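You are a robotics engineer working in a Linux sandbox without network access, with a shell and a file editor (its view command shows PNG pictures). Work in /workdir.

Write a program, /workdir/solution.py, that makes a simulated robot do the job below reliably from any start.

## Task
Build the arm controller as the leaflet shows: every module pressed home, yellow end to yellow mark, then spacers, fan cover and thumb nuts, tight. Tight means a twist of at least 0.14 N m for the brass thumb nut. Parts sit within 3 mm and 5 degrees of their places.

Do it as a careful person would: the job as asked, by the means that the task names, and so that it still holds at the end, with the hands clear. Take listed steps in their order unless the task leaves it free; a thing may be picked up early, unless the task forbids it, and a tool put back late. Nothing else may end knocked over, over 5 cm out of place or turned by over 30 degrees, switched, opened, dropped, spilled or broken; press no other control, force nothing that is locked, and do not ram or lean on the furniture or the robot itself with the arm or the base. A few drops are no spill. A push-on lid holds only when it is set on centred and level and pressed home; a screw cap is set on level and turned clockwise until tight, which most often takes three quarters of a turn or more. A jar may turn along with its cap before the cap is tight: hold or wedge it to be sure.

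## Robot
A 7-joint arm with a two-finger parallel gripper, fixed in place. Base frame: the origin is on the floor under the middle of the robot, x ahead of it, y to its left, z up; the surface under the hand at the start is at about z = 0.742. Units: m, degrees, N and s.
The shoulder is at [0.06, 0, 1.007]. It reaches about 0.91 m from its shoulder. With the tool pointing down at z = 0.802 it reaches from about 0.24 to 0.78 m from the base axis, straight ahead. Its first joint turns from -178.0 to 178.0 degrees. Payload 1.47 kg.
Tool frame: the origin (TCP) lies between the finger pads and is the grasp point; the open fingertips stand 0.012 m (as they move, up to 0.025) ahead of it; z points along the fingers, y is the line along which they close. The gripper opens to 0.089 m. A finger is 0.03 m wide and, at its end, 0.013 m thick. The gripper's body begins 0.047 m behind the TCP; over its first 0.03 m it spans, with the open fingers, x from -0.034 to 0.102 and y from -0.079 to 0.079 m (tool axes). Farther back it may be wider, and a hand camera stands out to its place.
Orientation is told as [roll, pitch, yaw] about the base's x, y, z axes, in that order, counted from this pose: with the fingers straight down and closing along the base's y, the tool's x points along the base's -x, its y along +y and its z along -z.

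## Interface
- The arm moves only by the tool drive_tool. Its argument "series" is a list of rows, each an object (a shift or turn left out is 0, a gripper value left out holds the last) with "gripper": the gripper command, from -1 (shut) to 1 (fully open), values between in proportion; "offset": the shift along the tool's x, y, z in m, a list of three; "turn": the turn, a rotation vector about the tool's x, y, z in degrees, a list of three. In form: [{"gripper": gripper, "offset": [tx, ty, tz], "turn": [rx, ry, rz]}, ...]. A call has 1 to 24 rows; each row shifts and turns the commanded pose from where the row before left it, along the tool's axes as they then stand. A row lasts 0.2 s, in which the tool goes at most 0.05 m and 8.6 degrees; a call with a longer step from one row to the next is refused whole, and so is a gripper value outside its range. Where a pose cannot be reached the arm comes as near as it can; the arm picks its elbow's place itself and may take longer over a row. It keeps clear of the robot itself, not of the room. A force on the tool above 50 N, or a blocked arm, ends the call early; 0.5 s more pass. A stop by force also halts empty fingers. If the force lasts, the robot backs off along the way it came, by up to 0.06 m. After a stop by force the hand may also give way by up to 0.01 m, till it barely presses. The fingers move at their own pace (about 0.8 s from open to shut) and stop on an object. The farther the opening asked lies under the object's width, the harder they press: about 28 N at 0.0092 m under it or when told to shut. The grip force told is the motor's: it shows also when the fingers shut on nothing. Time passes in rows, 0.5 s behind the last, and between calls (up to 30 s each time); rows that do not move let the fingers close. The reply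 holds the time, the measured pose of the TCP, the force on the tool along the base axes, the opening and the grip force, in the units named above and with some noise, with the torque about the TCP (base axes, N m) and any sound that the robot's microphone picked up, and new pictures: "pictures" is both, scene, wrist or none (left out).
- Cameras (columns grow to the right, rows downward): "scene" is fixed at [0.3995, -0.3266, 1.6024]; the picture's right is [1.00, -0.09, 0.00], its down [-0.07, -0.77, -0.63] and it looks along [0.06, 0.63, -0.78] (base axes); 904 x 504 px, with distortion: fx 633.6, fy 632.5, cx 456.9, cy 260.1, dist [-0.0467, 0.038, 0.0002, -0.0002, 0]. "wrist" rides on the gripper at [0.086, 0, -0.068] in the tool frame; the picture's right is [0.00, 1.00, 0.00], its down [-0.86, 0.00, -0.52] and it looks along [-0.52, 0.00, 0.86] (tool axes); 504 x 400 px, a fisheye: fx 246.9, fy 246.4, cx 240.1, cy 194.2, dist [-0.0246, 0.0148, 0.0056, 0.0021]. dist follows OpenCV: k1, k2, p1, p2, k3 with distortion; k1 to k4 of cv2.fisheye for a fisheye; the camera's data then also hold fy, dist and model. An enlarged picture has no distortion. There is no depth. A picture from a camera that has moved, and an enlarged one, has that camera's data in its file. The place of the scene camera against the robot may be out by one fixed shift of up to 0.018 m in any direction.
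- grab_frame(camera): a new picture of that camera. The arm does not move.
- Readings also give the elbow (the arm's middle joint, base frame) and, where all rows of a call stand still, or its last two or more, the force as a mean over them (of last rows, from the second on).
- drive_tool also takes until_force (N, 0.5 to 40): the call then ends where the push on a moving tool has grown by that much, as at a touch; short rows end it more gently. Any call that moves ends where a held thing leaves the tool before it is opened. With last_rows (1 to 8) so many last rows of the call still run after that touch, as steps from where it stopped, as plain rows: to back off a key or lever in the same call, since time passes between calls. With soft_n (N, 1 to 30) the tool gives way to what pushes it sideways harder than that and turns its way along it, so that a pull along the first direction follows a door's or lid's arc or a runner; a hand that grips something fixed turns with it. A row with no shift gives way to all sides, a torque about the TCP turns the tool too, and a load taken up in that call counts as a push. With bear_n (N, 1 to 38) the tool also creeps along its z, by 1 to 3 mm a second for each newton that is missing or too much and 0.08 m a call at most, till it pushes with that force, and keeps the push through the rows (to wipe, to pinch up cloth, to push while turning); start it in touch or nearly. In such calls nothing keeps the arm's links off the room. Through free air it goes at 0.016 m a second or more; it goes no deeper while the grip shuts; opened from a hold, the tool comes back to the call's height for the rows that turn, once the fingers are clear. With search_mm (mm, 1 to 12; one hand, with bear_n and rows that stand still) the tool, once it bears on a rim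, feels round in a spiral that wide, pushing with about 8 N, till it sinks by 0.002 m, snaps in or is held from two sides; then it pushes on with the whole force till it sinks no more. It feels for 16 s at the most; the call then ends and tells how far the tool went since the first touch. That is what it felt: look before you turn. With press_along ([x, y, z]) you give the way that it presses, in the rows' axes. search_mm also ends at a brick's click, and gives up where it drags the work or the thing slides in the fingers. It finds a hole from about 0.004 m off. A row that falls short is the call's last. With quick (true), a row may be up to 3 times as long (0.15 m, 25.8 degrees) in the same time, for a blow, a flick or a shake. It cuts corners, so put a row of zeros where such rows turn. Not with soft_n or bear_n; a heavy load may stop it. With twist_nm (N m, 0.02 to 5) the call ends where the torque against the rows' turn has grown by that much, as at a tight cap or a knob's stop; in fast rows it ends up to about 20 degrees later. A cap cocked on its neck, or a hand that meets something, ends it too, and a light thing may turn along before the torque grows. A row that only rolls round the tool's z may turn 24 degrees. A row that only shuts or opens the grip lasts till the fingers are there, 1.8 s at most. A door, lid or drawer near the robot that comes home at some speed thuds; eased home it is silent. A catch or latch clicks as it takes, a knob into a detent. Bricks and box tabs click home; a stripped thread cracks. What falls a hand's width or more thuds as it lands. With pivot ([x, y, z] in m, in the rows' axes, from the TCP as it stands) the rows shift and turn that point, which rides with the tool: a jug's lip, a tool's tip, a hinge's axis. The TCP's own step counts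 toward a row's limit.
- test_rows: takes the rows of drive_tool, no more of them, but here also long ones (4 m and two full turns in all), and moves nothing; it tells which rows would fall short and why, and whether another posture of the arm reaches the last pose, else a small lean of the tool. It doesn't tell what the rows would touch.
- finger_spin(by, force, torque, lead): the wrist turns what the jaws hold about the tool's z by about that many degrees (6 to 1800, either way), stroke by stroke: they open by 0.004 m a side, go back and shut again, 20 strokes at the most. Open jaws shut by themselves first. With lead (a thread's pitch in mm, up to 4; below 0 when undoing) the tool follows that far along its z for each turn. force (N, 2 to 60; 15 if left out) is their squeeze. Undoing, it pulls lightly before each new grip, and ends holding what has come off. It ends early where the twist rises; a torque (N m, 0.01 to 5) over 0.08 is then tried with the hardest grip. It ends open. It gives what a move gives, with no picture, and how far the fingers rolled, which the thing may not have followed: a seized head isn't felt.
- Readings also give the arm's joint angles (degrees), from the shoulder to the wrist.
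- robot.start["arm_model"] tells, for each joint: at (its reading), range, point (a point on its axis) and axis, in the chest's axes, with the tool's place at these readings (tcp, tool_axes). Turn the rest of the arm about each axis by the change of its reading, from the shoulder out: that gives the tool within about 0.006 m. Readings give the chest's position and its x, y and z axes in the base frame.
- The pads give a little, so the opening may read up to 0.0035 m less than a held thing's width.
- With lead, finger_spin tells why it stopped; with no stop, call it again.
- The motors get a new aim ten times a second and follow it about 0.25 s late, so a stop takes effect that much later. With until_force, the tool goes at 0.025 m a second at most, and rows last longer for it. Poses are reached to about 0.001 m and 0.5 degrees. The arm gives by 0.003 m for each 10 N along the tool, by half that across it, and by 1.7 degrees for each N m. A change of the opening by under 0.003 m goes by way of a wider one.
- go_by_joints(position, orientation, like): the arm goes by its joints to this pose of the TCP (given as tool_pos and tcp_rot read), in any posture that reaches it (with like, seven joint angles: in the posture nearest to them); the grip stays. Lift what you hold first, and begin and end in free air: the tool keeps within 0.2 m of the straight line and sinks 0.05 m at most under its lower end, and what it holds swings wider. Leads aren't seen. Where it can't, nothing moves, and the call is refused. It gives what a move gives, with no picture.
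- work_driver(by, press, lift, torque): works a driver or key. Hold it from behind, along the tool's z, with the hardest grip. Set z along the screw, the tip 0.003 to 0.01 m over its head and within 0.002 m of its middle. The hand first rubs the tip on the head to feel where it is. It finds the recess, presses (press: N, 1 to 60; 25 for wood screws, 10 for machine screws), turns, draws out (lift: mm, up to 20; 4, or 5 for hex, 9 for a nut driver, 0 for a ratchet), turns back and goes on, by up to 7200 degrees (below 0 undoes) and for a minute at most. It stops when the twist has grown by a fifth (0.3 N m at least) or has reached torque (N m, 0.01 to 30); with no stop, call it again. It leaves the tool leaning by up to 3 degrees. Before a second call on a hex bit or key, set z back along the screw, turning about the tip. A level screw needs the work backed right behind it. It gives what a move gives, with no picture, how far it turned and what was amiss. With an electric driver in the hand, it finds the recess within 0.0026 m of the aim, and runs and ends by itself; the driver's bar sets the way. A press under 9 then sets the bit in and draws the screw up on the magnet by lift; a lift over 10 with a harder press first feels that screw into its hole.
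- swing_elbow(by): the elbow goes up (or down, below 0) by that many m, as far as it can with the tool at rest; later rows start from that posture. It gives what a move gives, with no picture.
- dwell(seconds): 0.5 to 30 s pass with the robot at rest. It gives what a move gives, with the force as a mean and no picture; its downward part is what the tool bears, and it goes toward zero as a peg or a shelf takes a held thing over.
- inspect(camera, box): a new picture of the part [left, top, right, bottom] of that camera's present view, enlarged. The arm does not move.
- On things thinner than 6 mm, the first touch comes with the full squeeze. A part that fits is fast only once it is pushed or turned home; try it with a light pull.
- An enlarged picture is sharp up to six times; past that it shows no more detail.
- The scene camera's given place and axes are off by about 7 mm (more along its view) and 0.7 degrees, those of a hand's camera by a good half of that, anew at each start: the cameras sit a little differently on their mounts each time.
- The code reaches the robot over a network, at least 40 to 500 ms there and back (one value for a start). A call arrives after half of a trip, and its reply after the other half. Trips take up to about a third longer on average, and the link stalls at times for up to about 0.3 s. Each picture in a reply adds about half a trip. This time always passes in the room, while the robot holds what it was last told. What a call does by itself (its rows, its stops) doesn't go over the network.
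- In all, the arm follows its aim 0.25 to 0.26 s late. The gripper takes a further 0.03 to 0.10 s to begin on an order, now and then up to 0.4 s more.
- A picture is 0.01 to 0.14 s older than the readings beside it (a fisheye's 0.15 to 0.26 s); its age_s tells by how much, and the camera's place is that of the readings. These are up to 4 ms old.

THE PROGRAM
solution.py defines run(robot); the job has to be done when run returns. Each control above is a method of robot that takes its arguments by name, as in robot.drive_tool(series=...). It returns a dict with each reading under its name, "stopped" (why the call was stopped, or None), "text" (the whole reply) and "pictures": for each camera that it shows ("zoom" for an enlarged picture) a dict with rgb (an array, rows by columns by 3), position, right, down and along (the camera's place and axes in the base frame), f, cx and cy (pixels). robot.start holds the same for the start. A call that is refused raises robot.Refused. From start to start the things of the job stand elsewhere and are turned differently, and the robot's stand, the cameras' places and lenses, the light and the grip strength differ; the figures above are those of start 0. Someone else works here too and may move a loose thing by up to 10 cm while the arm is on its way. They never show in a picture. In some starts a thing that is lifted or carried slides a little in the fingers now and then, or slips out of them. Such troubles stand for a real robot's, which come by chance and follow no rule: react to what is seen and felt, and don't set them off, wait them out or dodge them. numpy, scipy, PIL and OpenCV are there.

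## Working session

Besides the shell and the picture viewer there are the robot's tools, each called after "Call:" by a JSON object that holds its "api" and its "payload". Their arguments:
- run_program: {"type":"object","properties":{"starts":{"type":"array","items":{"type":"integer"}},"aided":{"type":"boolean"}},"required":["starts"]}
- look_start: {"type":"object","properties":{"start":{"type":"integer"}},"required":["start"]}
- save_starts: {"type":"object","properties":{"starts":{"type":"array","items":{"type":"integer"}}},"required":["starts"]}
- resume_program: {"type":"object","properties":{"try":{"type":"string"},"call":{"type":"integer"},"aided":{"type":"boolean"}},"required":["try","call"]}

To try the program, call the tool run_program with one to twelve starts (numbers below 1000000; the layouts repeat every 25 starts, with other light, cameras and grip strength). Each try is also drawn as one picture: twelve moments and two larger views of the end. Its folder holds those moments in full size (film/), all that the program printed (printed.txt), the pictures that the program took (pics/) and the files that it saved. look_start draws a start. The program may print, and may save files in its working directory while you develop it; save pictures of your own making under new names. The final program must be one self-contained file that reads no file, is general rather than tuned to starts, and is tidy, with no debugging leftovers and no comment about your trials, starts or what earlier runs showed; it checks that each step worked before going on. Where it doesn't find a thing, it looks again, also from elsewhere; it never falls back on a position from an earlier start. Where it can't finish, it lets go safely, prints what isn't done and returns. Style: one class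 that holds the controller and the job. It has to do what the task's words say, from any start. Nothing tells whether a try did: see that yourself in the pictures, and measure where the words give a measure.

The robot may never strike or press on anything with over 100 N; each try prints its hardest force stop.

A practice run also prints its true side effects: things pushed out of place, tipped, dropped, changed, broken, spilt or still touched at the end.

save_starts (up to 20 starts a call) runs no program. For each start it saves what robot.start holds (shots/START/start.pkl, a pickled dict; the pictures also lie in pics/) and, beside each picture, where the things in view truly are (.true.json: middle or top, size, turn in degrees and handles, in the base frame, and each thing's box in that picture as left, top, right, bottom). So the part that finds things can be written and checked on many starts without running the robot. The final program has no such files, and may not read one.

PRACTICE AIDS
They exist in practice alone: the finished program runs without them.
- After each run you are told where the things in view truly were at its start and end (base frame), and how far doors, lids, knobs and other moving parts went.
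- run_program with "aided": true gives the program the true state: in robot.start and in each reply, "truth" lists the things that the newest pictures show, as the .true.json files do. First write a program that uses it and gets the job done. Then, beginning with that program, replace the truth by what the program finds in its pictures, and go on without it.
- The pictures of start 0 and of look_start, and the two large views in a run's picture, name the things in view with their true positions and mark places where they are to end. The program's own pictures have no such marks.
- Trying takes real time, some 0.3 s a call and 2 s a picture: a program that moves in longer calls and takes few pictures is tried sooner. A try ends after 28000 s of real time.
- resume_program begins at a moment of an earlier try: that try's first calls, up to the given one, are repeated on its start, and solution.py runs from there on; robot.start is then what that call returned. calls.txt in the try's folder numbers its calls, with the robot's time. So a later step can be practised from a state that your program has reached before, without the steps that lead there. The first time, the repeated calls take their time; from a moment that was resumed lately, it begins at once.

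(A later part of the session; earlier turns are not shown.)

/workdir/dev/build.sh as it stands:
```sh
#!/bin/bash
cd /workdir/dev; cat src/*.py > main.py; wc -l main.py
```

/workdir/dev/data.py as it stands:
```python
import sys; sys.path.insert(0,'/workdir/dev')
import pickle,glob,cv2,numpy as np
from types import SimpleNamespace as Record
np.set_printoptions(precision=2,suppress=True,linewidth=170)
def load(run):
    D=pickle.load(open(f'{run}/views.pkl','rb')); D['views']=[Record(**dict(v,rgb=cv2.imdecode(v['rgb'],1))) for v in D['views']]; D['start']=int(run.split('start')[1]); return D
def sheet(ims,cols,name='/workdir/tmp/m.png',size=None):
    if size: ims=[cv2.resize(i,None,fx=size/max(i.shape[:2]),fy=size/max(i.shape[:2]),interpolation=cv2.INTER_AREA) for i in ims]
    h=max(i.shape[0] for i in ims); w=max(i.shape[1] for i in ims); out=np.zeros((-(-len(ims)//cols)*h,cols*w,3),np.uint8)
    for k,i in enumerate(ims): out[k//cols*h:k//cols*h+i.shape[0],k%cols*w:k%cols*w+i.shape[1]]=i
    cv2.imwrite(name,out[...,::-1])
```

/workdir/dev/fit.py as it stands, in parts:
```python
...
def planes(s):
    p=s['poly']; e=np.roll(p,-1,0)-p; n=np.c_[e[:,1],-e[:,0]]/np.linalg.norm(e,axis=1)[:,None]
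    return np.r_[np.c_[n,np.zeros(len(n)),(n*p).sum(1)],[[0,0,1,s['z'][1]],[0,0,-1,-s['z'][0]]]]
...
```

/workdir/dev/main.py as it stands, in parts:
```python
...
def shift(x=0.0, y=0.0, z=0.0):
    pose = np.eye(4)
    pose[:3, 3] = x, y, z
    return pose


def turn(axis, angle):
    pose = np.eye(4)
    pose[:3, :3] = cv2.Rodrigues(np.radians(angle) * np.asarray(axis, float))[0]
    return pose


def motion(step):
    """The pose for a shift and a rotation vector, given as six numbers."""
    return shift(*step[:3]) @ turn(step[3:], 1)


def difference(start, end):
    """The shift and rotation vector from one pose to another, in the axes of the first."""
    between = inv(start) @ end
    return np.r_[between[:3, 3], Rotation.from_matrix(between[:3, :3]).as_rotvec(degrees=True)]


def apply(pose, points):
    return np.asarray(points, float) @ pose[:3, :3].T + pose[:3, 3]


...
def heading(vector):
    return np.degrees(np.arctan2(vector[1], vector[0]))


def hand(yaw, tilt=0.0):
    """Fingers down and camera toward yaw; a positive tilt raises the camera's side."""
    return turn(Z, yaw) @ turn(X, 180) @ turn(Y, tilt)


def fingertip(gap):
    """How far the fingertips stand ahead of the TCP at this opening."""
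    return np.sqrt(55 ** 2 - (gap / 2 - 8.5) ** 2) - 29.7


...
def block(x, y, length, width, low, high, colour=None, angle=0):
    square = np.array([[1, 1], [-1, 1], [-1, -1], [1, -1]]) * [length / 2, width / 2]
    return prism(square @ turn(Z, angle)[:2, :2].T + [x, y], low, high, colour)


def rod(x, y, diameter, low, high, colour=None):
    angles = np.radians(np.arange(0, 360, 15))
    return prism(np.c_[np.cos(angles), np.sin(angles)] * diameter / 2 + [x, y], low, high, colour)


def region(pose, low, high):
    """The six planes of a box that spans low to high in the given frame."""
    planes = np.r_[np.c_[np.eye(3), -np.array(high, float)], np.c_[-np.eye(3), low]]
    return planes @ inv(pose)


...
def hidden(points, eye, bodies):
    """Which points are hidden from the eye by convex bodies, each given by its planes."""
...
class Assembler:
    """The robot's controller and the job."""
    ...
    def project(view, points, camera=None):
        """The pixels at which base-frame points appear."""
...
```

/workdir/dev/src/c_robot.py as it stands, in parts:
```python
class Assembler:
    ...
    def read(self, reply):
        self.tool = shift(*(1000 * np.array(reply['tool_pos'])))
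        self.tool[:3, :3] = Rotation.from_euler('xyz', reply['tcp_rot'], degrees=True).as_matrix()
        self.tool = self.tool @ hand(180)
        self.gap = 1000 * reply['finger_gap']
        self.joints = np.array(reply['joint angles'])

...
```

View /workdir/tmp/m.png

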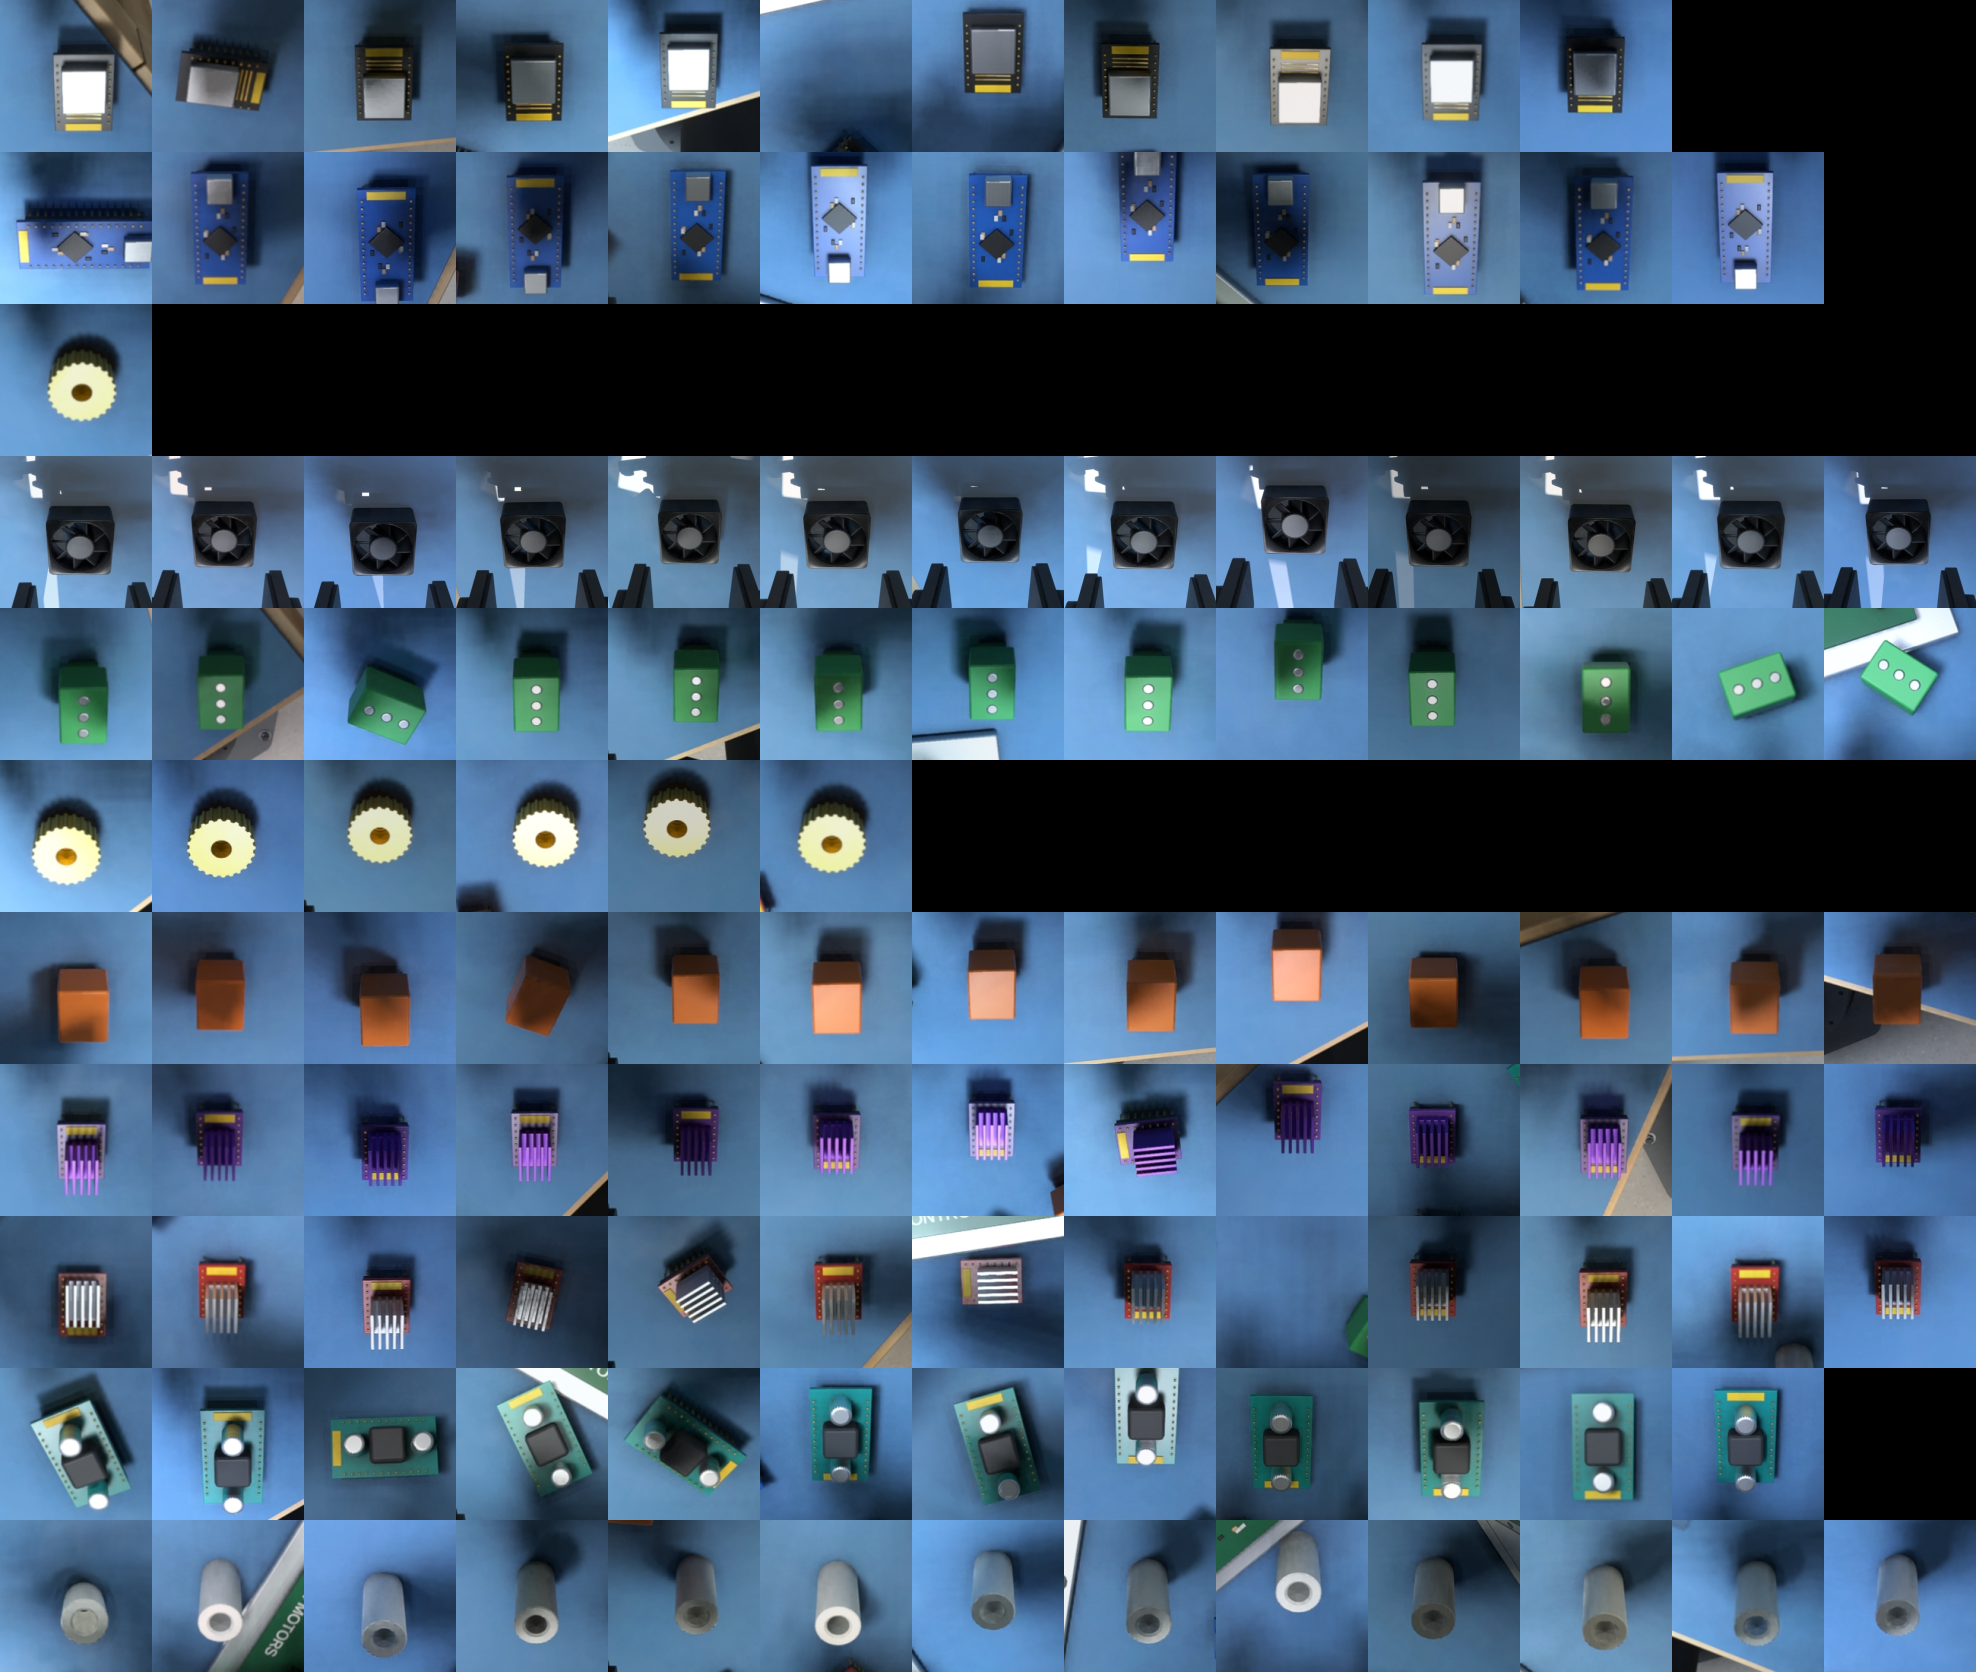

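```bash
cd /workdir/dev; rm src/b_tmp.py; cat > src/b_things.py <<'EOF'

# ---------------------------------------------------------------- the things of the job

def edges(solids, spacing):
    """Points along the solids' edges, their directions, and the two faces beside a rod's side lines."""
    lines = []
    for solid in solids:
        if solid.colour is None:
            continue
        (bottom, top), walls = solid.corners, solid.planes[:-2]
        for k in range(len(top)):
            lines.append((top[k - 1], top[k], np.zeros((2, 4))))
            if solid.high - solid.low > 0.5:
                lines.append((bottom[k - 1], bottom[k], np.zeros((2, 4))))
                lines.append((bottom[k], top[k], walls[[k - 1, k]] * solid.round))
    samples = [(a + share * (b - a), (b - a) / norm(b - a), faces) for a, b, faces in lines
               for count in [max(1, int(norm(b - a) / spacing))] for share in (np.arange(count) + 0.5) / count]
    return [np.array(column) for column in zip(*samples)]


def kind(name, solids, turns=1, spacing=1.3, boxes=None, **more):
    """A kind of thing. It looks the same in so many turns about its z; 0 stands for a round thing."""
    corners = np.concatenate([solid.corners.reshape(-1, 3) for solid in solids])
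    low, high = corners.min(0), corners.max(0)
    boxes = boxes or [(low, high)]
    return Record(name=name, solids=solids, turns=turns, corners=corners, edges=edges(solids, spacing),
                  middle=(low + high) / 2, size=high - low, boxes=boxes,
                  skin=np.concatenate([skin(*box, max(high - low) / 8) for box in boxes]), **more)


def module(name, colour, length, width, pins, mark, fittings, **more):
    """A circuit board on two rows of pins, with its yellow end toward -x."""
    rows = [block(0, side * pins[1], pins[0], *row) for side in (-1, 1)
            for row in ((0.6, 0, 6), (2.5, 6, 8.5, 'black'))]
    return kind(name, rows + [block(0, 0, length, width, 8.5, 10.1, colour),
                              block(mark[0], 0, 2.85, mark[1], 10.1, 10.2, 'yellow')] + fittings, **more)


def driver(colour, sink):
    fins = [block(2, 2.35 * k, 13, 1.04, 13, 22, sink) for k in range(-2, 3)]
    return module(f'{colour} driver', colour, 21, 15.6, (20.3, 6.35), (-8.5, 10),
                  [block(2, 0, 13, 10.4, 10.1, 13, sink)] + fins, width=10.4, hold=(2, 11.4))


RED, PURPLE = driver('red', 'metal'), driver('purple', 'purple')
POWER = module('teal power module', 'teal', 35.9, 20.5, (30.5, 8.93), (-16, 12.2),
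               [block(0.9, 0, 11.7, 11.7, 10.1, 15.9, 'black'), rod(-9.7, 0, 7, 10.1, 18.8, 'metal'),
                rod(12.6, 0, 7, 10.1, 18.8, 'metal')], width=20.5, hold=(0, 7))
RADIO = module('black radio module', 'black', 28.5, 19.1, (25, 8.27), (-12.3, 12),
               [block(3.2, 0, 15.4, 14, 10.1, 13.6, 'metal')], width=19.1, hold=(0, 7))
PROCESSOR = module('blue processor', 'blue', 42.8, 18, (38.1, 7.62), (-19.65, 12),
                   [block(16.9, 0, 8.9, 7.7, 10.1, 13.5, 'metal'), block(-2.75, 0, 8.3, 8.3, 10.1, 11.2, 'black', 45)],
                   width=18, hold=(0, 7))
RELAY = kind('orange relay', [block(0, side * 6, 15, 0.6, 0, 6) for side in (-1, 1)]
             + [block(0, 0, 18.8, 15.4, 6, 21.6, 'orange')], turns=2, width=15.4, hold=(0, 10))
PLUG = kind('green plug', [block(0, 0, 17.2, 10, 0, 6.8, 'green'), block(0, 0, 20.7, 14.7, 6.8, 20.6, 'green')]
            + [rod(x, 0, 3.7, 20.6, 20.7, 'metal') for x in (-6, 0, 6)], turns=2, width=14.7, hold=(0, 10))
SPACER = kind('spacer', [rod(0, 0, 14, 0, 32, 'white'), rod(0, 0, 7.5, 32, 32.05, 'white')],
              turns=0, width=14, hold=(0, 16))
NUT = kind('thumb nut', [rod(0, 0, 21.5, 0, 12, 'brass'), rod(0, 0, 6.4, 12, 12.05, 'brass')],
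           turns=0, width=21.5, hold=(0, 3.5))
FAN = kind('fan cover', [block(0, 0, 40, 40, 3, 23, 'black')], turns=4, width=40, hold=(0, 7))

STUDS = [(-88, 58), (88, 58), (88, -58), (-88, -58)]
STUD_TOP = 41.5
BOARD_HEIGHT = 10.6
DRIVER_PLACES = [(RED, -51), (PURPLE, -17), (PURPLE, 17), (RED, 51)]
SOCKETS = [(u, 36, 21.65, 6.35) for _, u in DRIVER_PLACES] + [
    (-52, -3, 39.7, 7.62), (3, -3, 25.4, 8.27), (55, -3, 31.3, 8.93), (18, -43, 16.3, 6), (52, -43, 16.3, 6)]
MARKS = [(u - 13.3, 36) for _, u in DRIVER_PLACES] + [(-76.4, -3), (-14.25, -3), (34.4, -3)]
BOARD = kind('board', [block(0, 0, 222.3, 150.4, -7.0, -6.9, 'white'), block(0, 0, 195.5, 135.5, -0.1, 0, 'green')]
             + [block(u, 50.5, 20.3, 7.15, 0, 0.05, part.name.split()[0]) for part, u in DRIVER_PLACES]
             + [block(u, v, 2.94, 14.2, 0, 0.05, 'yellow') for u, v in MARKS]
             + [block(u, v + side * row, length, 4.43, 0, 8, 'black') for u, v, length, row in SOCKETS for side in (-1, 1)]
             + [block(u, -43, 22.5, 14.7, 0, 8.3, 'green') for u in (-52, -18)]
             + [rod(u, v, 6, 0, STUD_TOP) for u, v in STUDS], spacing=3,
             boxes=[((-111, -75, -11), (111, 75, -7)), ((-98, -68, -7), (98, 68, 0)), ((-74, -52, 0), (72, 45, 8))]
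             + [((u - 3, v - 3, 0), (u + 3, v + 3, STUD_TOP)) for u, v in STUDS])

TABLE = 742.0
FULL_GAP = 89.0
FINGER = np.r_[skin((-16, 0, -42), (16, 13, 0), 4), skin((-12, 0, -72), (12, 32, -40), 8)]
HAND = np.concatenate([skin(low, high, 14) for low, high in (
    ((-7, -87, -92), (7, 87, -44)), ((-29, -52, -85), (31, 52, -47)), ((-37, -52, -155), (37, 52, -85)),
    ((70, -14, -100), (110, 14, -60)), ((37, -8, -130), (80, 8, -95)), ((-58, -18, -121), (-33, 18, -83)),
    ((-38, -45, -300), (38, 45, -155)))])

EOF
cat > src/d_fit.py <<'EOF'

    # ------------------------------------------------------------ fitting a shape to edges

    @staticmethod
    def fingers(view):
        """The fingers as bodies that may hide things in a picture from the hand."""
        if view.tool is None:
            return []
        inner, tip = view.gap / 2, fingertip(view.gap)
        return [region(view.tool @ turn(Z, side), *box) for side in (0, 180)
                for box in (((-17, inner - 0.3, tip - 42), (17, inner + 14, tip + 1)),
                            ((-15, inner, tip - 75), (15, inner + 32, tip - 38)))]

    def find_edges(self, view, camera, shape, pose, reach):
        """For each visible edge point of the shape, the nearest edge in the picture and its weight."""
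        points, directions, faces = shape.edges
        eye = apply(inv(pose), camera[:3, 3])
        seen = (faces @ np.r_[eye, 1]).prod(1) <= 0
        bodies = [solid.planes for solid in shape.solids if solid.colour or solid.round]
        seen[seen] = ~hidden(points[seen], eye, bodies + [planes @ pose for planes in self.fingers(view)])
        pixels = self.project(view, apply(pose, points), camera)
        seen &= ((pixels > 6) & (pixels < np.array(view.rgb.shape[1::-1]) - 7)).all(1)
        points, pixels = points[seen], pixels[seen]
        along = self.project(view, apply(pose, points + directions[seen]), camera) - pixels
        along /= np.maximum(norm(along, axis=1, keepdims=True), 1e-9)
        across = along[:, ::-1] * [1, -1]
        if len(points) == 0:
            return points, pixels, across, np.zeros(0)
        if not hasattr(view, 'tones'):
            view.tones = np.sqrt(view.rgb.astype(np.float32) / 255 + 0.02)
        offsets = np.arange(-reach - 2, reach + 2.01, 0.5)
        line = pixels[:, None] + offsets[:, None] * across[:, None]
        profile = np.mean([cv2.remap(view.tones, (line + k * along[:, None]).astype(np.float32), None,
                                     cv2.INTER_LINEAR, borderMode=cv2.BORDER_REPLICATE) for k in (-2, 0, 2)], 0)
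        slope = 2 * norm(ndimage.gaussian_filter1d(profile, 1.6, axis=1, order=1), axis=2)
        peaks = slope * (slope >= np.roll(slope, 1, 1)) * (slope > np.roll(slope, -1, 1)) * (abs(offsets) <= reach)
        best = (np.minimum(peaks, 0.04) * np.exp(-1.4 * (offsets / reach) ** 2)).argmax(1).clip(1, len(offsets) - 2)
        before, peak, after = (slope[np.arange(len(best)), best + k] for k in (-1, 0, 1))
        offset = offsets[best] + (0.25 * (before - after) / np.minimum(before - 2 * peak + after, -1e-9)).clip(-0.5, 0.5)
        weights = ((peaks[np.arange(len(best)), best] - 0.005) / 0.015).clip(0, 1)
        return points, pixels + offset[:, None] * across, across, weights

    def fit(self, views, shape, pose, spread, reaches=(1.5, 1.0, 0.6, 0.4), frame=None):
        """Moves the shape until its edges meet those in the pictures.

        The spread tells how far it may shift and turn in the frame's axes; six more numbers free
        the camera's mount too. Gives the pose, the mount's correction and the share of edges met.
        """
        middle = apply(pose, shape.middle)
        frame = shift(*middle) if frame is None else frame
        local = inv(frame) @ pose
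        scales = [view.focal[0] / norm(view.camera[:3, 3] - middle) for view in views]
        stiffness = np.diag(1 / np.array(spread, float) ** 2)
        state, quality = np.zeros(len(spread)), 0.0

        def placed(state):
            return frame @ motion(state[:6]) @ local, motion(state[6:]) if len(state) > 6 else np.eye(4)

        def misses(state, found):
            where, mount = placed(state)
            return np.concatenate([((self.project(view, apply(where, points), view.camera @ mount) - pixels) * across).sum(1)
                                   for view, (points, pixels, across, _) in zip(views, found)])

        for reach in reaches:
            where, mount = placed(state)
            spans = [max(2.0, reach * scale) for scale in scales]
            found = [self.find_edges(view, view.camera @ mount, shape, where, span) for view, span in zip(views, spans)]
            weights = np.concatenate([entry[3] for entry in found])
            if len(weights) < 10:
                return pose, np.eye(4), 0.0
            spans = np.repeat(spans, [len(entry[3]) for entry in found])
            miss = misses(state, found)
            slopes = np.array([misses(state + 0.01 * unit, found) - miss for unit in np.eye(len(state))]).T / 0.01
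            change = np.zeros(len(state))
            for softness in (1, 0.7, 0.5, 0.35, 0.3, 0.3):
                trust = weights / (1 + ((miss + slopes @ change) / (softness * spans)) ** 2) ** 2
                change = -np.linalg.solve(slopes.T @ (slopes * trust[:, None]) + stiffness,
                                          slopes.T @ (trust * miss) + stiffness @ state)
            state += change
            quality = np.mean(weights * (abs(miss + slopes @ change) < 0.55 * spans))
        return *placed(state), quality
EOF
./build.sh; cat >> data.py <<'EOF'
from main import *
def asm(D):
    st=pickle.load(open(f'/workdir/shots/{D["start"]%25}/start.pkl','rb')); a=Assembler(Record(start=st)); a.mount=D['mount']; return a
def draw(a,v,shape,pose,im=None,k=1):
    im=cv2.resize(v.rgb,None,fx=k,fy=k) if im is None else im
    P,px,ac,w=a.find_edges(v,v.camera,shape,pose,2.5); uv=a.project(v,apply(pose,P))
    for p,q,ww in zip(uv,px,w): cv2.circle(im,tuple((((p+.5)*k-.5)*8).astype(int)),6,(0,255,0) if ww>.3 and norm(p-q)<1.2 else (255,0,0) if ww>.3 else (255,0,255),-1,cv2.LINE_AA,3)
    return im
RUNS=sorted(glob.glob('/workdir/runs/01[12]_*'))
EOF
cat > ../tmp/cal.py <<'EOF'
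import sys; sys.path.insert(0,'/workdir/dev')
from data import *
import time
out={}
for r in RUNS:
    D=load(r); a=asm(D); V=D['views']; t=time.time()
    v=V[1]; hsv=cv2.cvtColor(v.rgb,cv2.COLOR_RGB2HSV); m=((hsv[...,0]>50)&(hsv[...,0]<92)&(hsv[...,1]>25)).astype(np.uint8); m=cv2.morphologyEx(m,cv2.MORPH_OPEN,np.ones((3,3)))
    n,l,ss,_=cv2.connectedComponentsWithStats(m); yy,xx=np.nonzero(l==1+ss[1:,4].argmax()); d=np.c_[(np.c_[xx,yy]-v.centre)/v.focal,np.ones(len(xx))]@v.camera[:3,:3].T; q=v.camera[:3,3]+d*((752.6-v.camera[2,3])/d[:,2:])
    (cx,cy),(w,h),y=cv2.minAreaRect(q[:,:2].astype(np.float32)); y0=heading(D['board'][:,0]); y=y0+(y-y0+45)%90-45
    B=shift(cx,cy,752.6)@turn(Z,y)
    B,_,q0=a.fit([v],BOARD,B,(20,20,5,1,1,5),(8,5,3,2,1))
    C=[v]+[v for v in V if v.tag=='calib']
    each=[a.fit([c],BOARD,B,(5,5,3,1,1,1),(4,3,2,1,.6)) for c in C]
    B2,M,q=a.fit(C,BOARD,B,(10,10,10,.01,.01,3,4,4,4,1,1,1),(5,4,3,2,1.5,1,.6,.4,.4))
    for c in V: c.camera=c.camera@M
    res=[difference(B2,a.fit([c],BOARD,B2,(5,5,3,.01,.01,1),(.6,.4))[0])[[0,1,2,5]] for c in C]
    bias=np.array([1000*np.array(c.given['position'])-(c.tool@D['mount'])[:3,3] for c in V])
    print(D['start'],'q %.2f %.2f'%(q0,q),np.round([e[2] for e in each],2),B2[:3,3],'%.2f'%heading(B2[:,0]),difference(np.eye(4),M),'res',np.abs(res).max(0),'%.1fs'%(time.time()-t))
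    out[r]=(B2,M)
pickle.dump(out,open('/workdir/tmp/cal.pkl','wb'))
EOF
python3 ../tmp/cal.py
```

```text
516 main.pyTraceback (most recent call last):
  File "/workdir/dev/../tmp/cal.py", line 2, in <module>
    from data import *
  File "/workdir/dev/data.py", line 12, in <module>
    from main import *
  File "/workdir/dev/main.py", line 151, in <module>
    RED, PURPLE = driver('red', 'metal'), driver('purple', 'purple')
                  ~~~~~~^^^^^^^^^^^^^^^^
  File "/workdir/dev/main.py", line 147, in driver
    return module(f'{colour} driver', colour, 21, 15.6, (20.3, 6.35), (-8.5, 10),
                  [block(2, 0, 13, 10.4, 10.1, 13, sink)] + fins, width=10.4, hold=(2, 11.4))
TypeError: module() got multiple values for argument 'width'
```

```bash
cd /workdir/dev; sed -i 's/def module(name, colour, length, width, pins/def module(name, colour, length, breadth, pins/; s/block(0, 0, length, width, 8.5/block(0, 0, length, breadth, 8.5/' src/b_things.py; ./build.sh; python3 ../tmp/cal.py
```

```text
516 main.py
0 q 0.89 0.71 [0.89 0.92 0.35 0.95 0.86] [479.48 250.18 752.99] -44.62 [-0.56 -2.64  3.5  -0.01  0.11 -0.07] res [0.3  0.42 1.09 0.11] 1.1s
2 q 0.87 0.84 [0.87 0.83 0.45 0.91 0.56] [417.93 -60.19 753.21] -89.89 [ 0.68 -1.26 -3.86 -0.27  0.55 -0.32] res [0.21 0.12 0.75 0.12] 1.1s
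3 q 0.96 0.63 [0.95 0.31 0.22 0.96 0.91] [440.79 284.62 752.73] -45.23 [-1.71  0.1  -0.12  0.24  0.11  0.65] res [0.61 0.71 2.28 0.18] 1.1s
4 q 0.91 0.90 [0.91 0.8  0.95 0.96 0.54] [444.02 288.48 753.09] -45.26 [-0.83 -1.91 -4.46 -0.19 -0.13  0.58] res [0.23 0.05 0.27 0.04] 1.2s
5 q 0.92 0.64 [0.92 0.4  0.37 0.46 0.57] [409.21 250.08 749.76] -45.11 [-0.67 -0.12 -5.24 -0.22 -0.26 -0.04] res [0.36 0.1  0.57 0.07] 1.7s
6 q 0.91 0.84 [0.91 0.94 0.44 0.94 0.87] [302.34 359.3  753.51] -45.19 [-0.46 -0.25 -0.82  0.31 -0.08  0.27] res [0.32 0.06 0.53 0.1 ] 1.3s
7 q 0.90 0.86 [0.9  0.47 0.93 0.92 0.56] [479.26 324.02 753.69] -45.24 [ 0.01  2.71 -6.4  -0.02 -0.43  0.31] res [0.16 0.22 0.78 0.11] 1.6s
8 q 0.94 0.73 [0.94 0.48 0.49 0.92 0.89] [445.47 288.57 749.91] -45.03 [-2.48 -2.73  1.88 -0.34  0.17 -0.39] res [0.42 0.08 0.42 0.05] 1.2s
10 q 0.90 0.55 [0.9  0.24 0.21 0.94 0.9 ] [382.09 361.95 752.05] -45.51 [ 3.44  0.68  1.85 -0.06 -0.35  0.32] res [0.45 0.37 1.33 0.29] 1.2s
11 q 0.93 0.73 [0.93 0.52 0.46 0.96 0.62] [440.89 360.25 753.08] -44.90 [ 0.66  1.34 -4.79  0.01  0.08 -0.24] res [0.8  0.16 0.86 0.11] 1.1s
12 q 0.91 0.71 [0.91 0.8  0.34 0.95 0.89] [479.18 320.97 752.54] -45.06 [-0.46 -0.86  1.66  0.01  0.04  0.09] res [0.3  0.38 0.94 0.11] 1.1s
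26 q 0.90 0.74 [0.9  0.91 0.4  0.95 0.86] [443.99 286.41 752.86] -45.05 [-1.15  0.83  0.89  0.2   0.14 -0.15] res [0.11 0.12 0.63 0.07] 1.2s
9 q 0.89 0.88 [0.89 0.92 0.96 0.96 0.55] [479.23 324.06 753.07] -44.95 [ 0.62  0.97 -5.43 -0.02  0.   -0.22] res [0.13 0.05 0.25 0.08] 1.1s
```

```bash
cd /workdir/dev; python3 - <<'EOF'
import re
s=open('src/b_things.py').read()
s=s.replace('''def kind(name, solids, turns=1, spacing=1.3, boxes=None, **more):
    """A kind of thing. It looks the same in so many turns about its z; 0 stands for a round thing."""''','''def kind(name, solids, turns=1, spacing=1.3, boxes=None, warm=False, **more):
    """A kind of thing. It looks the same in so many turns about its z; 0 stands for a round thing.

    The flat patches of a warm kind are known to be redder than what lies round them.
    """''').replace("middle=(low + high) / 2, size=high - low, boxes=boxes,","middle=(low + high) / 2, size=high - low, boxes=boxes, warm=warm,")
s=s.replace('''
TABLE = 742.0''','''MARKINGS = kind('board', [solid if solid.colour in ('white', 'red', 'yellow') else Record(**{**vars(solid), 'colour': None})
                          for solid in BOARD.solids], spacing=2, warm=True)

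TABLE = 742.0''')
open('src/b_things.py','w').write(s)
s=open('src/d_fit.py').read()
s=s.replace("if solid.colour or solid.round]","if solid.colour or solid.high > 6]")
s=s.replace('''        slope = 2 * norm(ndimage.gaussian_filter1d(profile, 1.6, axis=1, order=1), axis=2)
''','''        slope = 2 * ndimage.gaussian_filter1d(profile, 1.6, axis=1, order=1)
        slope = np.maximum(slope[..., 0] - slope[..., 2], 0) if shape.warm else norm(slope, axis=2)
''')
open('src/d_fit.py','w').write(s)
s=open('../tmp/cal.py').read()
s=s.replace("B,_,q0=a.fit([v],BOARD,B,(20,20,5,1,1,5),(8,5,3,2,1))","B,_,q0=a.fit([v],MARKINGS,B,(20,20,5,1,1,5),(12,8,5,3,2,1))")
s=s.replace("    each=[a.fit([c],BOARD,B,(5,5,3,1,1,1),(4,3,2,1,.6)) for c in C]\n","""    B,M0,q1=a.fit(C,MARKINGS,B,(10,10,10,.01,.01,3,4,4,6,.7,.7,.7),(12,8,5,3,2,1,.6))
    for c in V: c.camera=c.camera@M0
""").replace("(10,10,10,.01,.01,3,4,4,4,1,1,1),(5,4,3,2,1.5,1,.6,.4,.4))","(10,10,10,.01,.01,3,4,4,4,.7,.7,.7),(.8,.6,.4,.4))")
s=s.replace("    res=[","    each=[a.fit([c],BOARD,B2,(.01,)*6,(.4,)) for c in C]; dM=M; M=M0@M\n    res=[").replace("'q %.2f %.2f'%(q0,q)","'q %.2f %.2f %.2f'%(q0,q1,q)")
open('../tmp/cal.py','w').write(s)
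EOF
./build.sh; python3 ../tmp/cal.py
```

```text
522 main.py
0 q 0.98 0.86 0.86 [0.9  0.81 0.87 0.86 0.86] [479.42 253.18 753.24] -44.95 [-2.33 -4.81  2.28 -0.12 -0.02  0.19] res [0.19 0.07 0.3  0.14] 0.7s
2 q 0.95 0.86 0.86 [0.87 0.82 0.88 0.85 0.87] [417.9  -60.15 753.02] -89.91 [ 0.53 -1.21 -3.95 -0.26  0.6  -0.3 ] res [0.08 0.1  0.35 0.05] 0.7s
3 q 1.00 0.95 0.91 [0.94 0.91 0.88 0.94 0.91] [443.91 288.59 752.96] -45.05 [-1.74 -4.89 -0.26  0.22 -0.04  0.43] res [0.17 0.04 0.28 0.03] 0.8s
4 q 0.99 0.91 0.90 [0.92 0.88 0.92 0.89 0.88] [444.02 288.46 753.06] -45.25 [-0.82 -1.9  -4.44 -0.18 -0.13  0.57] res [0.23 0.03 0.28 0.03] 0.7s
5 q 0.99 0.88 0.88 [0.92 0.85 0.84 0.9  0.89] [408.7  253.34 753.13] -45.26 [-2.99  1.74 -8.25  0.22 -0.34  0.04] res [0.13 0.07 0.57 0.07] 0.7s
6 q 0.98 0.86 0.87 [0.9  0.89 0.82 0.9  0.85] [302.34 359.3  753.35] -45.17 [-0.46 -0.22 -0.82  0.32 -0.08  0.25] res [0.31 0.07 0.29 0.07] 0.7s
7 q 0.99 0.85 0.84 [0.89 0.75 0.82 0.84 0.88] [479.24 324.01 753.61] -45.32 [-0.06  2.74 -6.41 -0.01 -0.42  0.41] res [0.16 0.16 0.59 0.19] 0.7s
8 q 1.00 0.89 0.90 [0.93 0.84 0.96 0.84 0.9 ] [443.97 288.62 752.86] -44.99 [-3.68 -2.87 -1.13 -0.58  0.22 -0.45] res [0.04 0.07 0.48 0.07] 0.7s
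10 q 0.99 0.87 0.86 [0.91 0.77 0.82 0.87 0.89] [373.23 359.4  752.96] -45.09 [-0.87  7.95  0.72 -0.16 -0.4  -0.07] res [0.2  0.06 0.35 0.19] 0.7s
11 q 0.99 0.94 0.92 [0.93 0.86 0.94 0.94 0.91] [444.07 359.19 753.08] -44.95 [ 3.74 -0.13 -4.76  0.01  0.07 -0.2 ] res [0.22 0.1  0.42 0.07] 0.7s
12 q 0.99 0.78 0.85 [0.92 0.77 0.73 0.9  0.89] [479.08 324.11 752.65] -45.15 [-2.39 -3.01  0.7  -0.04 -0.06  0.17] res [0.35 0.08 0.25 0.13] 0.7s
26 q 0.98 0.88 0.87 [0.9  0.82 0.85 0.93 0.85] [443.87 288.51 753.15] -45.06 [-2.44 -0.8   0.11  0.12  0.09 -0.16] res [0.25 0.1  0.26 0.07] 0.7s
9 q 0.98 0.93 0.88 [0.89 0.89 0.83 0.92 0.89] [479.17 324.09 753.05] -44.97 [ 0.57  1.01 -5.43 -0.01  0.01 -0.19] res [0.26 0.03 0.15 0.1 ] 0.7s
```

```bash
cd /workdir/dev; sed -i 's/BOARD_HEIGHT = 10.6/BOARD_HEIGHT = 11.0/' src/b_things.py; ./build.sh; cat >> data.py <<'EOF'
def calibrated(r):
    D=load(r); a=asm(D); B,M=pickle.load(open('/workdir/tmp/cal.pkl','rb'))[r]; a.mount=a.mount@M; a.board=B; a.table=742.
    for v in D['views']: v.camera=v.camera@M
    return D,a
def kind_of(name):
    for k,K in (('red d',RED),('purple d',PURPLE),('teal p',POWER),('black r',RADIO),('blue p',PROCESSOR),('relay',RELAY),('terminal',PLUG),('spacer',SPACER),('thumb',NUT),('fan c',FAN)):
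        if k in name: return K
def truths(v):
    return [(K,shift(t['centre'][0]*1e3,t['centre'][1]*1e3,742)@turn(Z,t.get('yaw',0)),t) for t in v.truth or [] for K in [kind_of(t['name'])] if K]
EOF
cat > ../tmp/lab.py <<'EOF'
import sys; sys.path.insert(0,'/workdir/dev')
from data import *
L=[]
for r in RUNS:
    D,a=calibrated(r)
    for i,v in enumerate(D['views']):
        if v.tag not in('hover','tile'): continue
        for K,T,t in truths(v):
            if K is SPACER and t['centre'][2]<.755: continue
            px=a.project(v,apply(T,K.corners)); H,W=v.rgb.shape[:2]
            if (px<8).any() or (px>[W-8,H-8]).any() or hidden(apply(T,K.corners),v.camera[:3,3],a.fingers(v)).any(): continue
            T2,_,q=a.fit([v],K,T,(1,1,.01,.01,.01,2),(.8,.6,.4,.4))
            L.append(dict(run=r,i=i,tag=v.tag,kind=K.name,T=T2,T0=T,q=q))
pickle.dump(L,open('/workdir/tmp/lab.pkl','wb'))
for n in sorted({l['kind'] for l in L}):
  for tag in('hover','tile'):
    S=[l for l in L if l['kind']==n and l['tag']==tag]; d=np.array([difference(l['T0'],l['T'])[[0,1,5]] for l in S]); q=np.array([l['q'] for l in S])
    print(n,tag,len(S),'q',np.percentile(q,[5,50]),'mean',d.mean(0),'sd',d.std(0),'max',np.abs(d).max(0))
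EOF
python3 ../tmp/lab.py
cat > ../tmp/dims.py <<'EOF'
import sys; sys.path.insert(0,'/workdir/dev')
from data import *
from scipy.spatial import cKDTree
L=pickle.load(open('/workdir/tmp/lab.pkl','rb'))
def mod(q,f): return [block(0,s*q['row'],q['hl'],2.5,q['t']-4.1,q['t']-1.6,'black') for s in(-1,1)]+[block(0,0,q['L'],q['W'],q['t']-1.6,q['t'],'x'),block(q['mx'],0,2.85,q['ml'],q['t'],q['t']+.1,'yellow')]+f
M={'driver':(dict(row=6.35,hl=20.3,t=10.1,L=21,W=15.6,mx=-8.5,ml=10,sx=2,sl=13,sp=2.35,sb=13,H=22),lambda q:mod(q,[block(q['sx'],0,q['sl'],4*q['sp']+1.04,q['t'],q['sb'],'m')]+[block(q['sx'],q['sp']*k,q['sl'],1.04,q['sb'],q['H'],'m') for k in range(-2,3)])),
'teal':(dict(row=8.93,hl=30.5,t=10.1,L=35.9,W=20.5,mx=-16,ml=12.2,ix=.9,iw=11.7,ih=15.9,c1=-9.7,c2=12.6,cd=7,ch=18.8),lambda q:mod(q,[block(q['ix'],0,q['iw'],q['iw'],q['t'],q['ih'],'m')]+[rod(q[c],0,q['cd'],q['t'],q['ch'],'m') for c in('c1','c2')])),
'radio':(dict(row=8.27,hl=25,t=10.1,L=28.5,W=19.1,mx=-12.3,ml=12,ix=3.2,il=15.4,iw=14,ih=13.6),lambda q:mod(q,[block(q['ix'],0,q['il'],q['iw'],q['t'],q['ih'],'m')])),
'blue':(dict(row=7.62,hl=38.1,t=10.1,L=42.8,W=18,mx=-19.65,ml=12,ix=16.9,il=8.9,iw=7.7,ih=13.5,cx=-2.75,cw=8.3,ch=11.2),lambda q:mod(q,[block(q['ix'],0,q['il'],q['iw'],q['t'],q['ih'],'m'),block(q['cx'],0,q['cw'],q['cw'],q['t'],q['ch'],'m',45)])),
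'relay':(dict(L=18.8,W=15.4,b=6,H=21.6),lambda q:[block(0,0,q['L'],q['W'],q['b'],q['H'],'m')]),
'plug':(dict(L=20.7,W=14.7,b=6.8,H=20.6,fl=17.2,fw=10,p=6,d=3.7),lambda q:[block(0,0,q['fl'],q['fw'],0,q['b'],'m'),block(0,0,q['L'],q['W'],q['b'],q['H'],'m')]+[rod(k*q['p'],0,q['d'],q['H'],q['H']+.1,'m') for k in(-1,0,1)]),
'spacer':(dict(D=14,H=32,d=7.5),lambda q:[rod(0,0,q['D'],0,q['H'],'m'),rod(0,0,q['d'],q['H'],q['H']+.05,'m')]),
'nut':(dict(D=21.5,H=12,d=6.4),lambda q:[rod(0,0,q['D'],0,q['H'],'m'),rod(0,0,q['d'],q['H'],q['H']+.05,'m')]),
'fan':(dict(W=40,b=3,H=23,d=38,h=17),lambda q:[block(0,0,q['W'],q['W'],q['b'],q['H'],'m'),rod(0,0,q['d'],q['H'],q['H']+.05,'m')])}
DD={r:calibrated(r) for r in RUNS}
ims=[]
for n,(q,f) in M.items():
    S=[dict(l) for l in L if n in l['kind'] and (l['tag']=='hover' or n in('nut','fan'))]
    for it,reach in enumerate((1.2,.9,.6,.5,.4)):
        K=kind(n,f(q),spacing=1.2345); P0=K.edges[0]; tree=cKDTree(P0); dP=[]
        for k in q:
            for e in(1e-4,-1e-4):
                P=edges(f(dict(q,**{k:q[k]+e})),1.2345)[0]
                if P.shape==P0.shape: dP.append((P-P0)/e); break
        dP=np.array(dP); A=np.eye(len(q))*20; b=np.zeros(len(q)); Q=[]
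        for l in S:
            D,a=DD[l['run']]; v=D['views'][l['i']]
            l['T'],_,qq=a.fit([v],K,l['T'],(1,1,.01,.01,.01,2),(.5,.4)); T=l['T']; Q.append(qq); sc=v.focal[0]/norm(v.camera[:3,3]-T[:3,3])
            P,px,ac,w=a.find_edges(v,v.camera,K,T,max(2,reach*sc)); idx=tree.query(P)[1]
            res=lambda P:((a.project(v,apply(T,P))-px)*ac).sum(1)
            r=res(P); J=np.array([(res(P+d[idx]*.01)-r)/.01 for d in dP]+[(res(P+d*.01)-r)/.01 for d in(X,Y,np.cross(Z,P)*.1)]).T
            w=w/(1+(r/max(2,reach*sc)*1.5)**2)**2; H=J.T@(J*w[:,None]); g=J.T@(w*r); m=len(q); Hi=inv(H[m:,m:]+np.eye(3)*3)
            A+=H[:m,:m]-H[:m,m:]@Hi@H[m:,:m]; b+=g[:m]-H[:m,m:]@Hi@g[m:]
        q={k:q[k]-1.3*d for k,d in zip(q,np.linalg.solve(A,b))}
    d=np.array([difference(l['T0'],l['T'])[[0,1,5]] for l in S])
    print(n,len(S),' '.join(f'{k}={x:.2f}' for k,x in q.items()),'q',np.percentile(Q,[5,50]),'sd',d.std(0),d.mean(0))
    for l in S[3:40:9][:2]:
        D,a=DD[l['run']]; v=D['views'][l['i']]; im=draw(a,v,K,l['T'],k=2); c=a.project(v,apply(l['T'],K.middle))*2; ims.append(cv2.getRectSubPix(im,(330,330),tuple(c)))
sheet(ims,6)
EOF
python3 ../tmp/dims.py
```

```text
522 main.py
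black radio module hover 15 q [0.64 0.8 ] mean [-0.15  0.02  0.01] sd [0.31 0.26 0.56] max [0.57 0.44 1.84]
black radio module tile 23 q [0.84 0.92] mean [ 0.01 -0.1  -0.16] sd [0.44 0.45 0.4 ] max [0.94 0.8  0.78]
blue processor hover 14 q [0.7  0.89] mean [-0.03 -0.07 -0.06] sd [0.37 0.25 0.33] max [0.58 0.42 0.63]
blue processor tile 26 q [0.83 0.9 ] mean [ 0.07  0.11 -0.01] sd [0.45 0.45 0.33] max [0.89 1.35 0.53]
fan cover hover 13 q [0.68 0.75] mean [ 0.05  0.18 -0.15] sd [0.29 0.31 0.28] max [0.63 0.6  0.83]
fan cover tile 13 q [0.6  0.73] mean [-0.02 -0.14 -0.1 ] sd [0.31 0.39 0.67] max [0.67 0.69 1.73]
green plug hover 25 q [0.59 0.8 ] mean [ 0.03 -0.06 -0.21] sd [0.44 0.28 0.45] max [0.9  0.67 0.99]
green plug tile 39 q [0.64 0.76] mean [ 0.13  0.02 -0.26] sd [0.42 0.49 0.9 ] max [0.88 1.34 2.26]
orange relay hover 35 q [0.58 0.8 ] mean [-0.02  0.02 -0.04] sd [0.34 0.32 0.58] max [0.89 0.62 1.62]
orange relay tile 43 q [0.75 0.9 ] mean [0.03 0.11 0.04] sd [0.46 0.37 0.97] max [0.99 1.16 2.26]
purple driver hover 28 q [0.65 0.91] mean [ 0.01  0.   -0.09] sd [0.33 0.31 0.41] max [0.79 0.51 1.05]
purple driver tile 42 q [0.79 0.86] mean [ 0.16  0.02 -0.12] sd [0.36 0.33 0.55] max [0.9  0.67 1.51]
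red driver hover 27 q [0.67 0.92] mean [ 0.02  0.1  -0.09] sd [0.34 0.29 0.41] max [0.78 0.63 1.11]
red driver tile 42 q [0.75 0.89] mean [ 0.04 -0.01 -0.02] sd [0.4  0.27 0.55] max [0.89 0.54 2.36]
spacer hover 51 q [0.63 0.75] mean [-0.02  0.02 -0.04] sd [0.32 0.32 0.27] max [0.73 0.72 0.83]
spacer tile 81 q [0.72 0.89] mean [0.04 0.08 0.  ] sd [0.42 0.42 0.16] max [0.96 1.11 0.44]
teal power module hover 15 q [0.6 0.8] mean [-0.18 -0.02 -0.12] sd [0.29 0.28 0.35] max [0.76 0.48 0.67]
teal power module tile 25 q [0.76 0.82] mean [-0.05  0.06 -0.09] sd [0.45 0.39 0.47] max [1.33 0.65 0.92]
driver 55 row=6.47 hl=19.79 t=9.57 L=20.90 W=15.54 mx=-8.61 ml=10.15 sx=1.98 sl=12.99 sp=2.36 sb=12.41 H=21.45 q [0.64 0.92] sd [0.42 0.32 0.44] [ 0.02  0.02 -0.15]
teal 15 row=8.78 hl=30.54 t=9.97 L=35.79 W=20.33 mx=-16.10 ml=12.09 ix=0.95 iw=11.60 ih=16.10 c1=-9.80 c2=12.46 cd=6.82 ch=18.82 q [0.59 0.85] sd [0.29 0.3  0.42] [-0.12  0.   -0.13]
radio 15 row=8.29 hl=23.80 t=9.86 L=28.77 W=18.95 mx=-12.77 ml=12.13 ix=2.88 il=15.63 iw=13.71 ih=13.42 q [0.71 0.9 ] sd [0.43 0.26 0.73] [0.15 0.04 0.11]
blue 14 row=7.44 hl=38.01 t=10.09 L=42.67 W=18.01 mx=-19.62 ml=12.11 ix=16.95 il=8.51 iw=7.78 ih=13.87 cx=-3.02 cw=8.22 ch=11.36 q [0.78 0.91] sd [0.37 0.25 0.37] [ 0.05 -0.08 -0.07]
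relay 35 L=18.62 W=15.36 b=6.34 H=21.06 q [0.78 0.94] sd [0.34 0.29 0.6 ] [-0.01  0.05 -0.11]
plug 25 L=20.57 W=14.86 b=6.23 H=20.10 fl=18.01 fw=10.04 p=6.02 d=2.89 q [0.84 0.91] sd [0.6  0.32 0.46] [ 0.09 -0.05 -0.12]
spacer 51 D=14.04 H=30.95 d=6.88 q [0.78 0.91] sd [0.35 0.33 1.34] [0.   0.03 0.02]
nut 3 D=21.62 H=11.97 d=5.85 q [0.86 0.87] sd [0.32 0.53 0.46] [-0.14 -0.76  0.41]
fan 26 W=39.71 b=4.40 H=23.83 d=38.05 h=17.00 q [0.62 0.77] sd [0.38 0.37 0.58] [ 0.14  0.07 -0.13]Traceback (most recent call last):
  File "/workdir/dev/../tmp/lab.py", line 18, in <module>
    print(n,tag,len(S),'q',np.percentile(q,[5,50]),'mean',d.mean(0),'sd',d.std(0),'max',np.abs(d).max(0))
                           ~~~~~~~~~~~~~^^^^^^^^^^
    return _quantile_unchecked(
        a, q, axis, out, overwrite_input, method, keepdims, weights)
    return _ureduce(a,
                    func=_quantile_ureduce_func,
    ...<5 lines>...
                    overwrite_input=overwrite_input,
                    method=method)
    r = func(a, **kwargs)
    result = _quantile(arr,
                       quantiles=q,
    ...<2 lines>...
                       out=out,
                       weights=wgt)
    slices_having_nans = np.isnan(arr[-1, ...])
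                                  ~~~^^^^^^^^^
IndexError: index -1 is out of bounds for axis 0 with size 0
```

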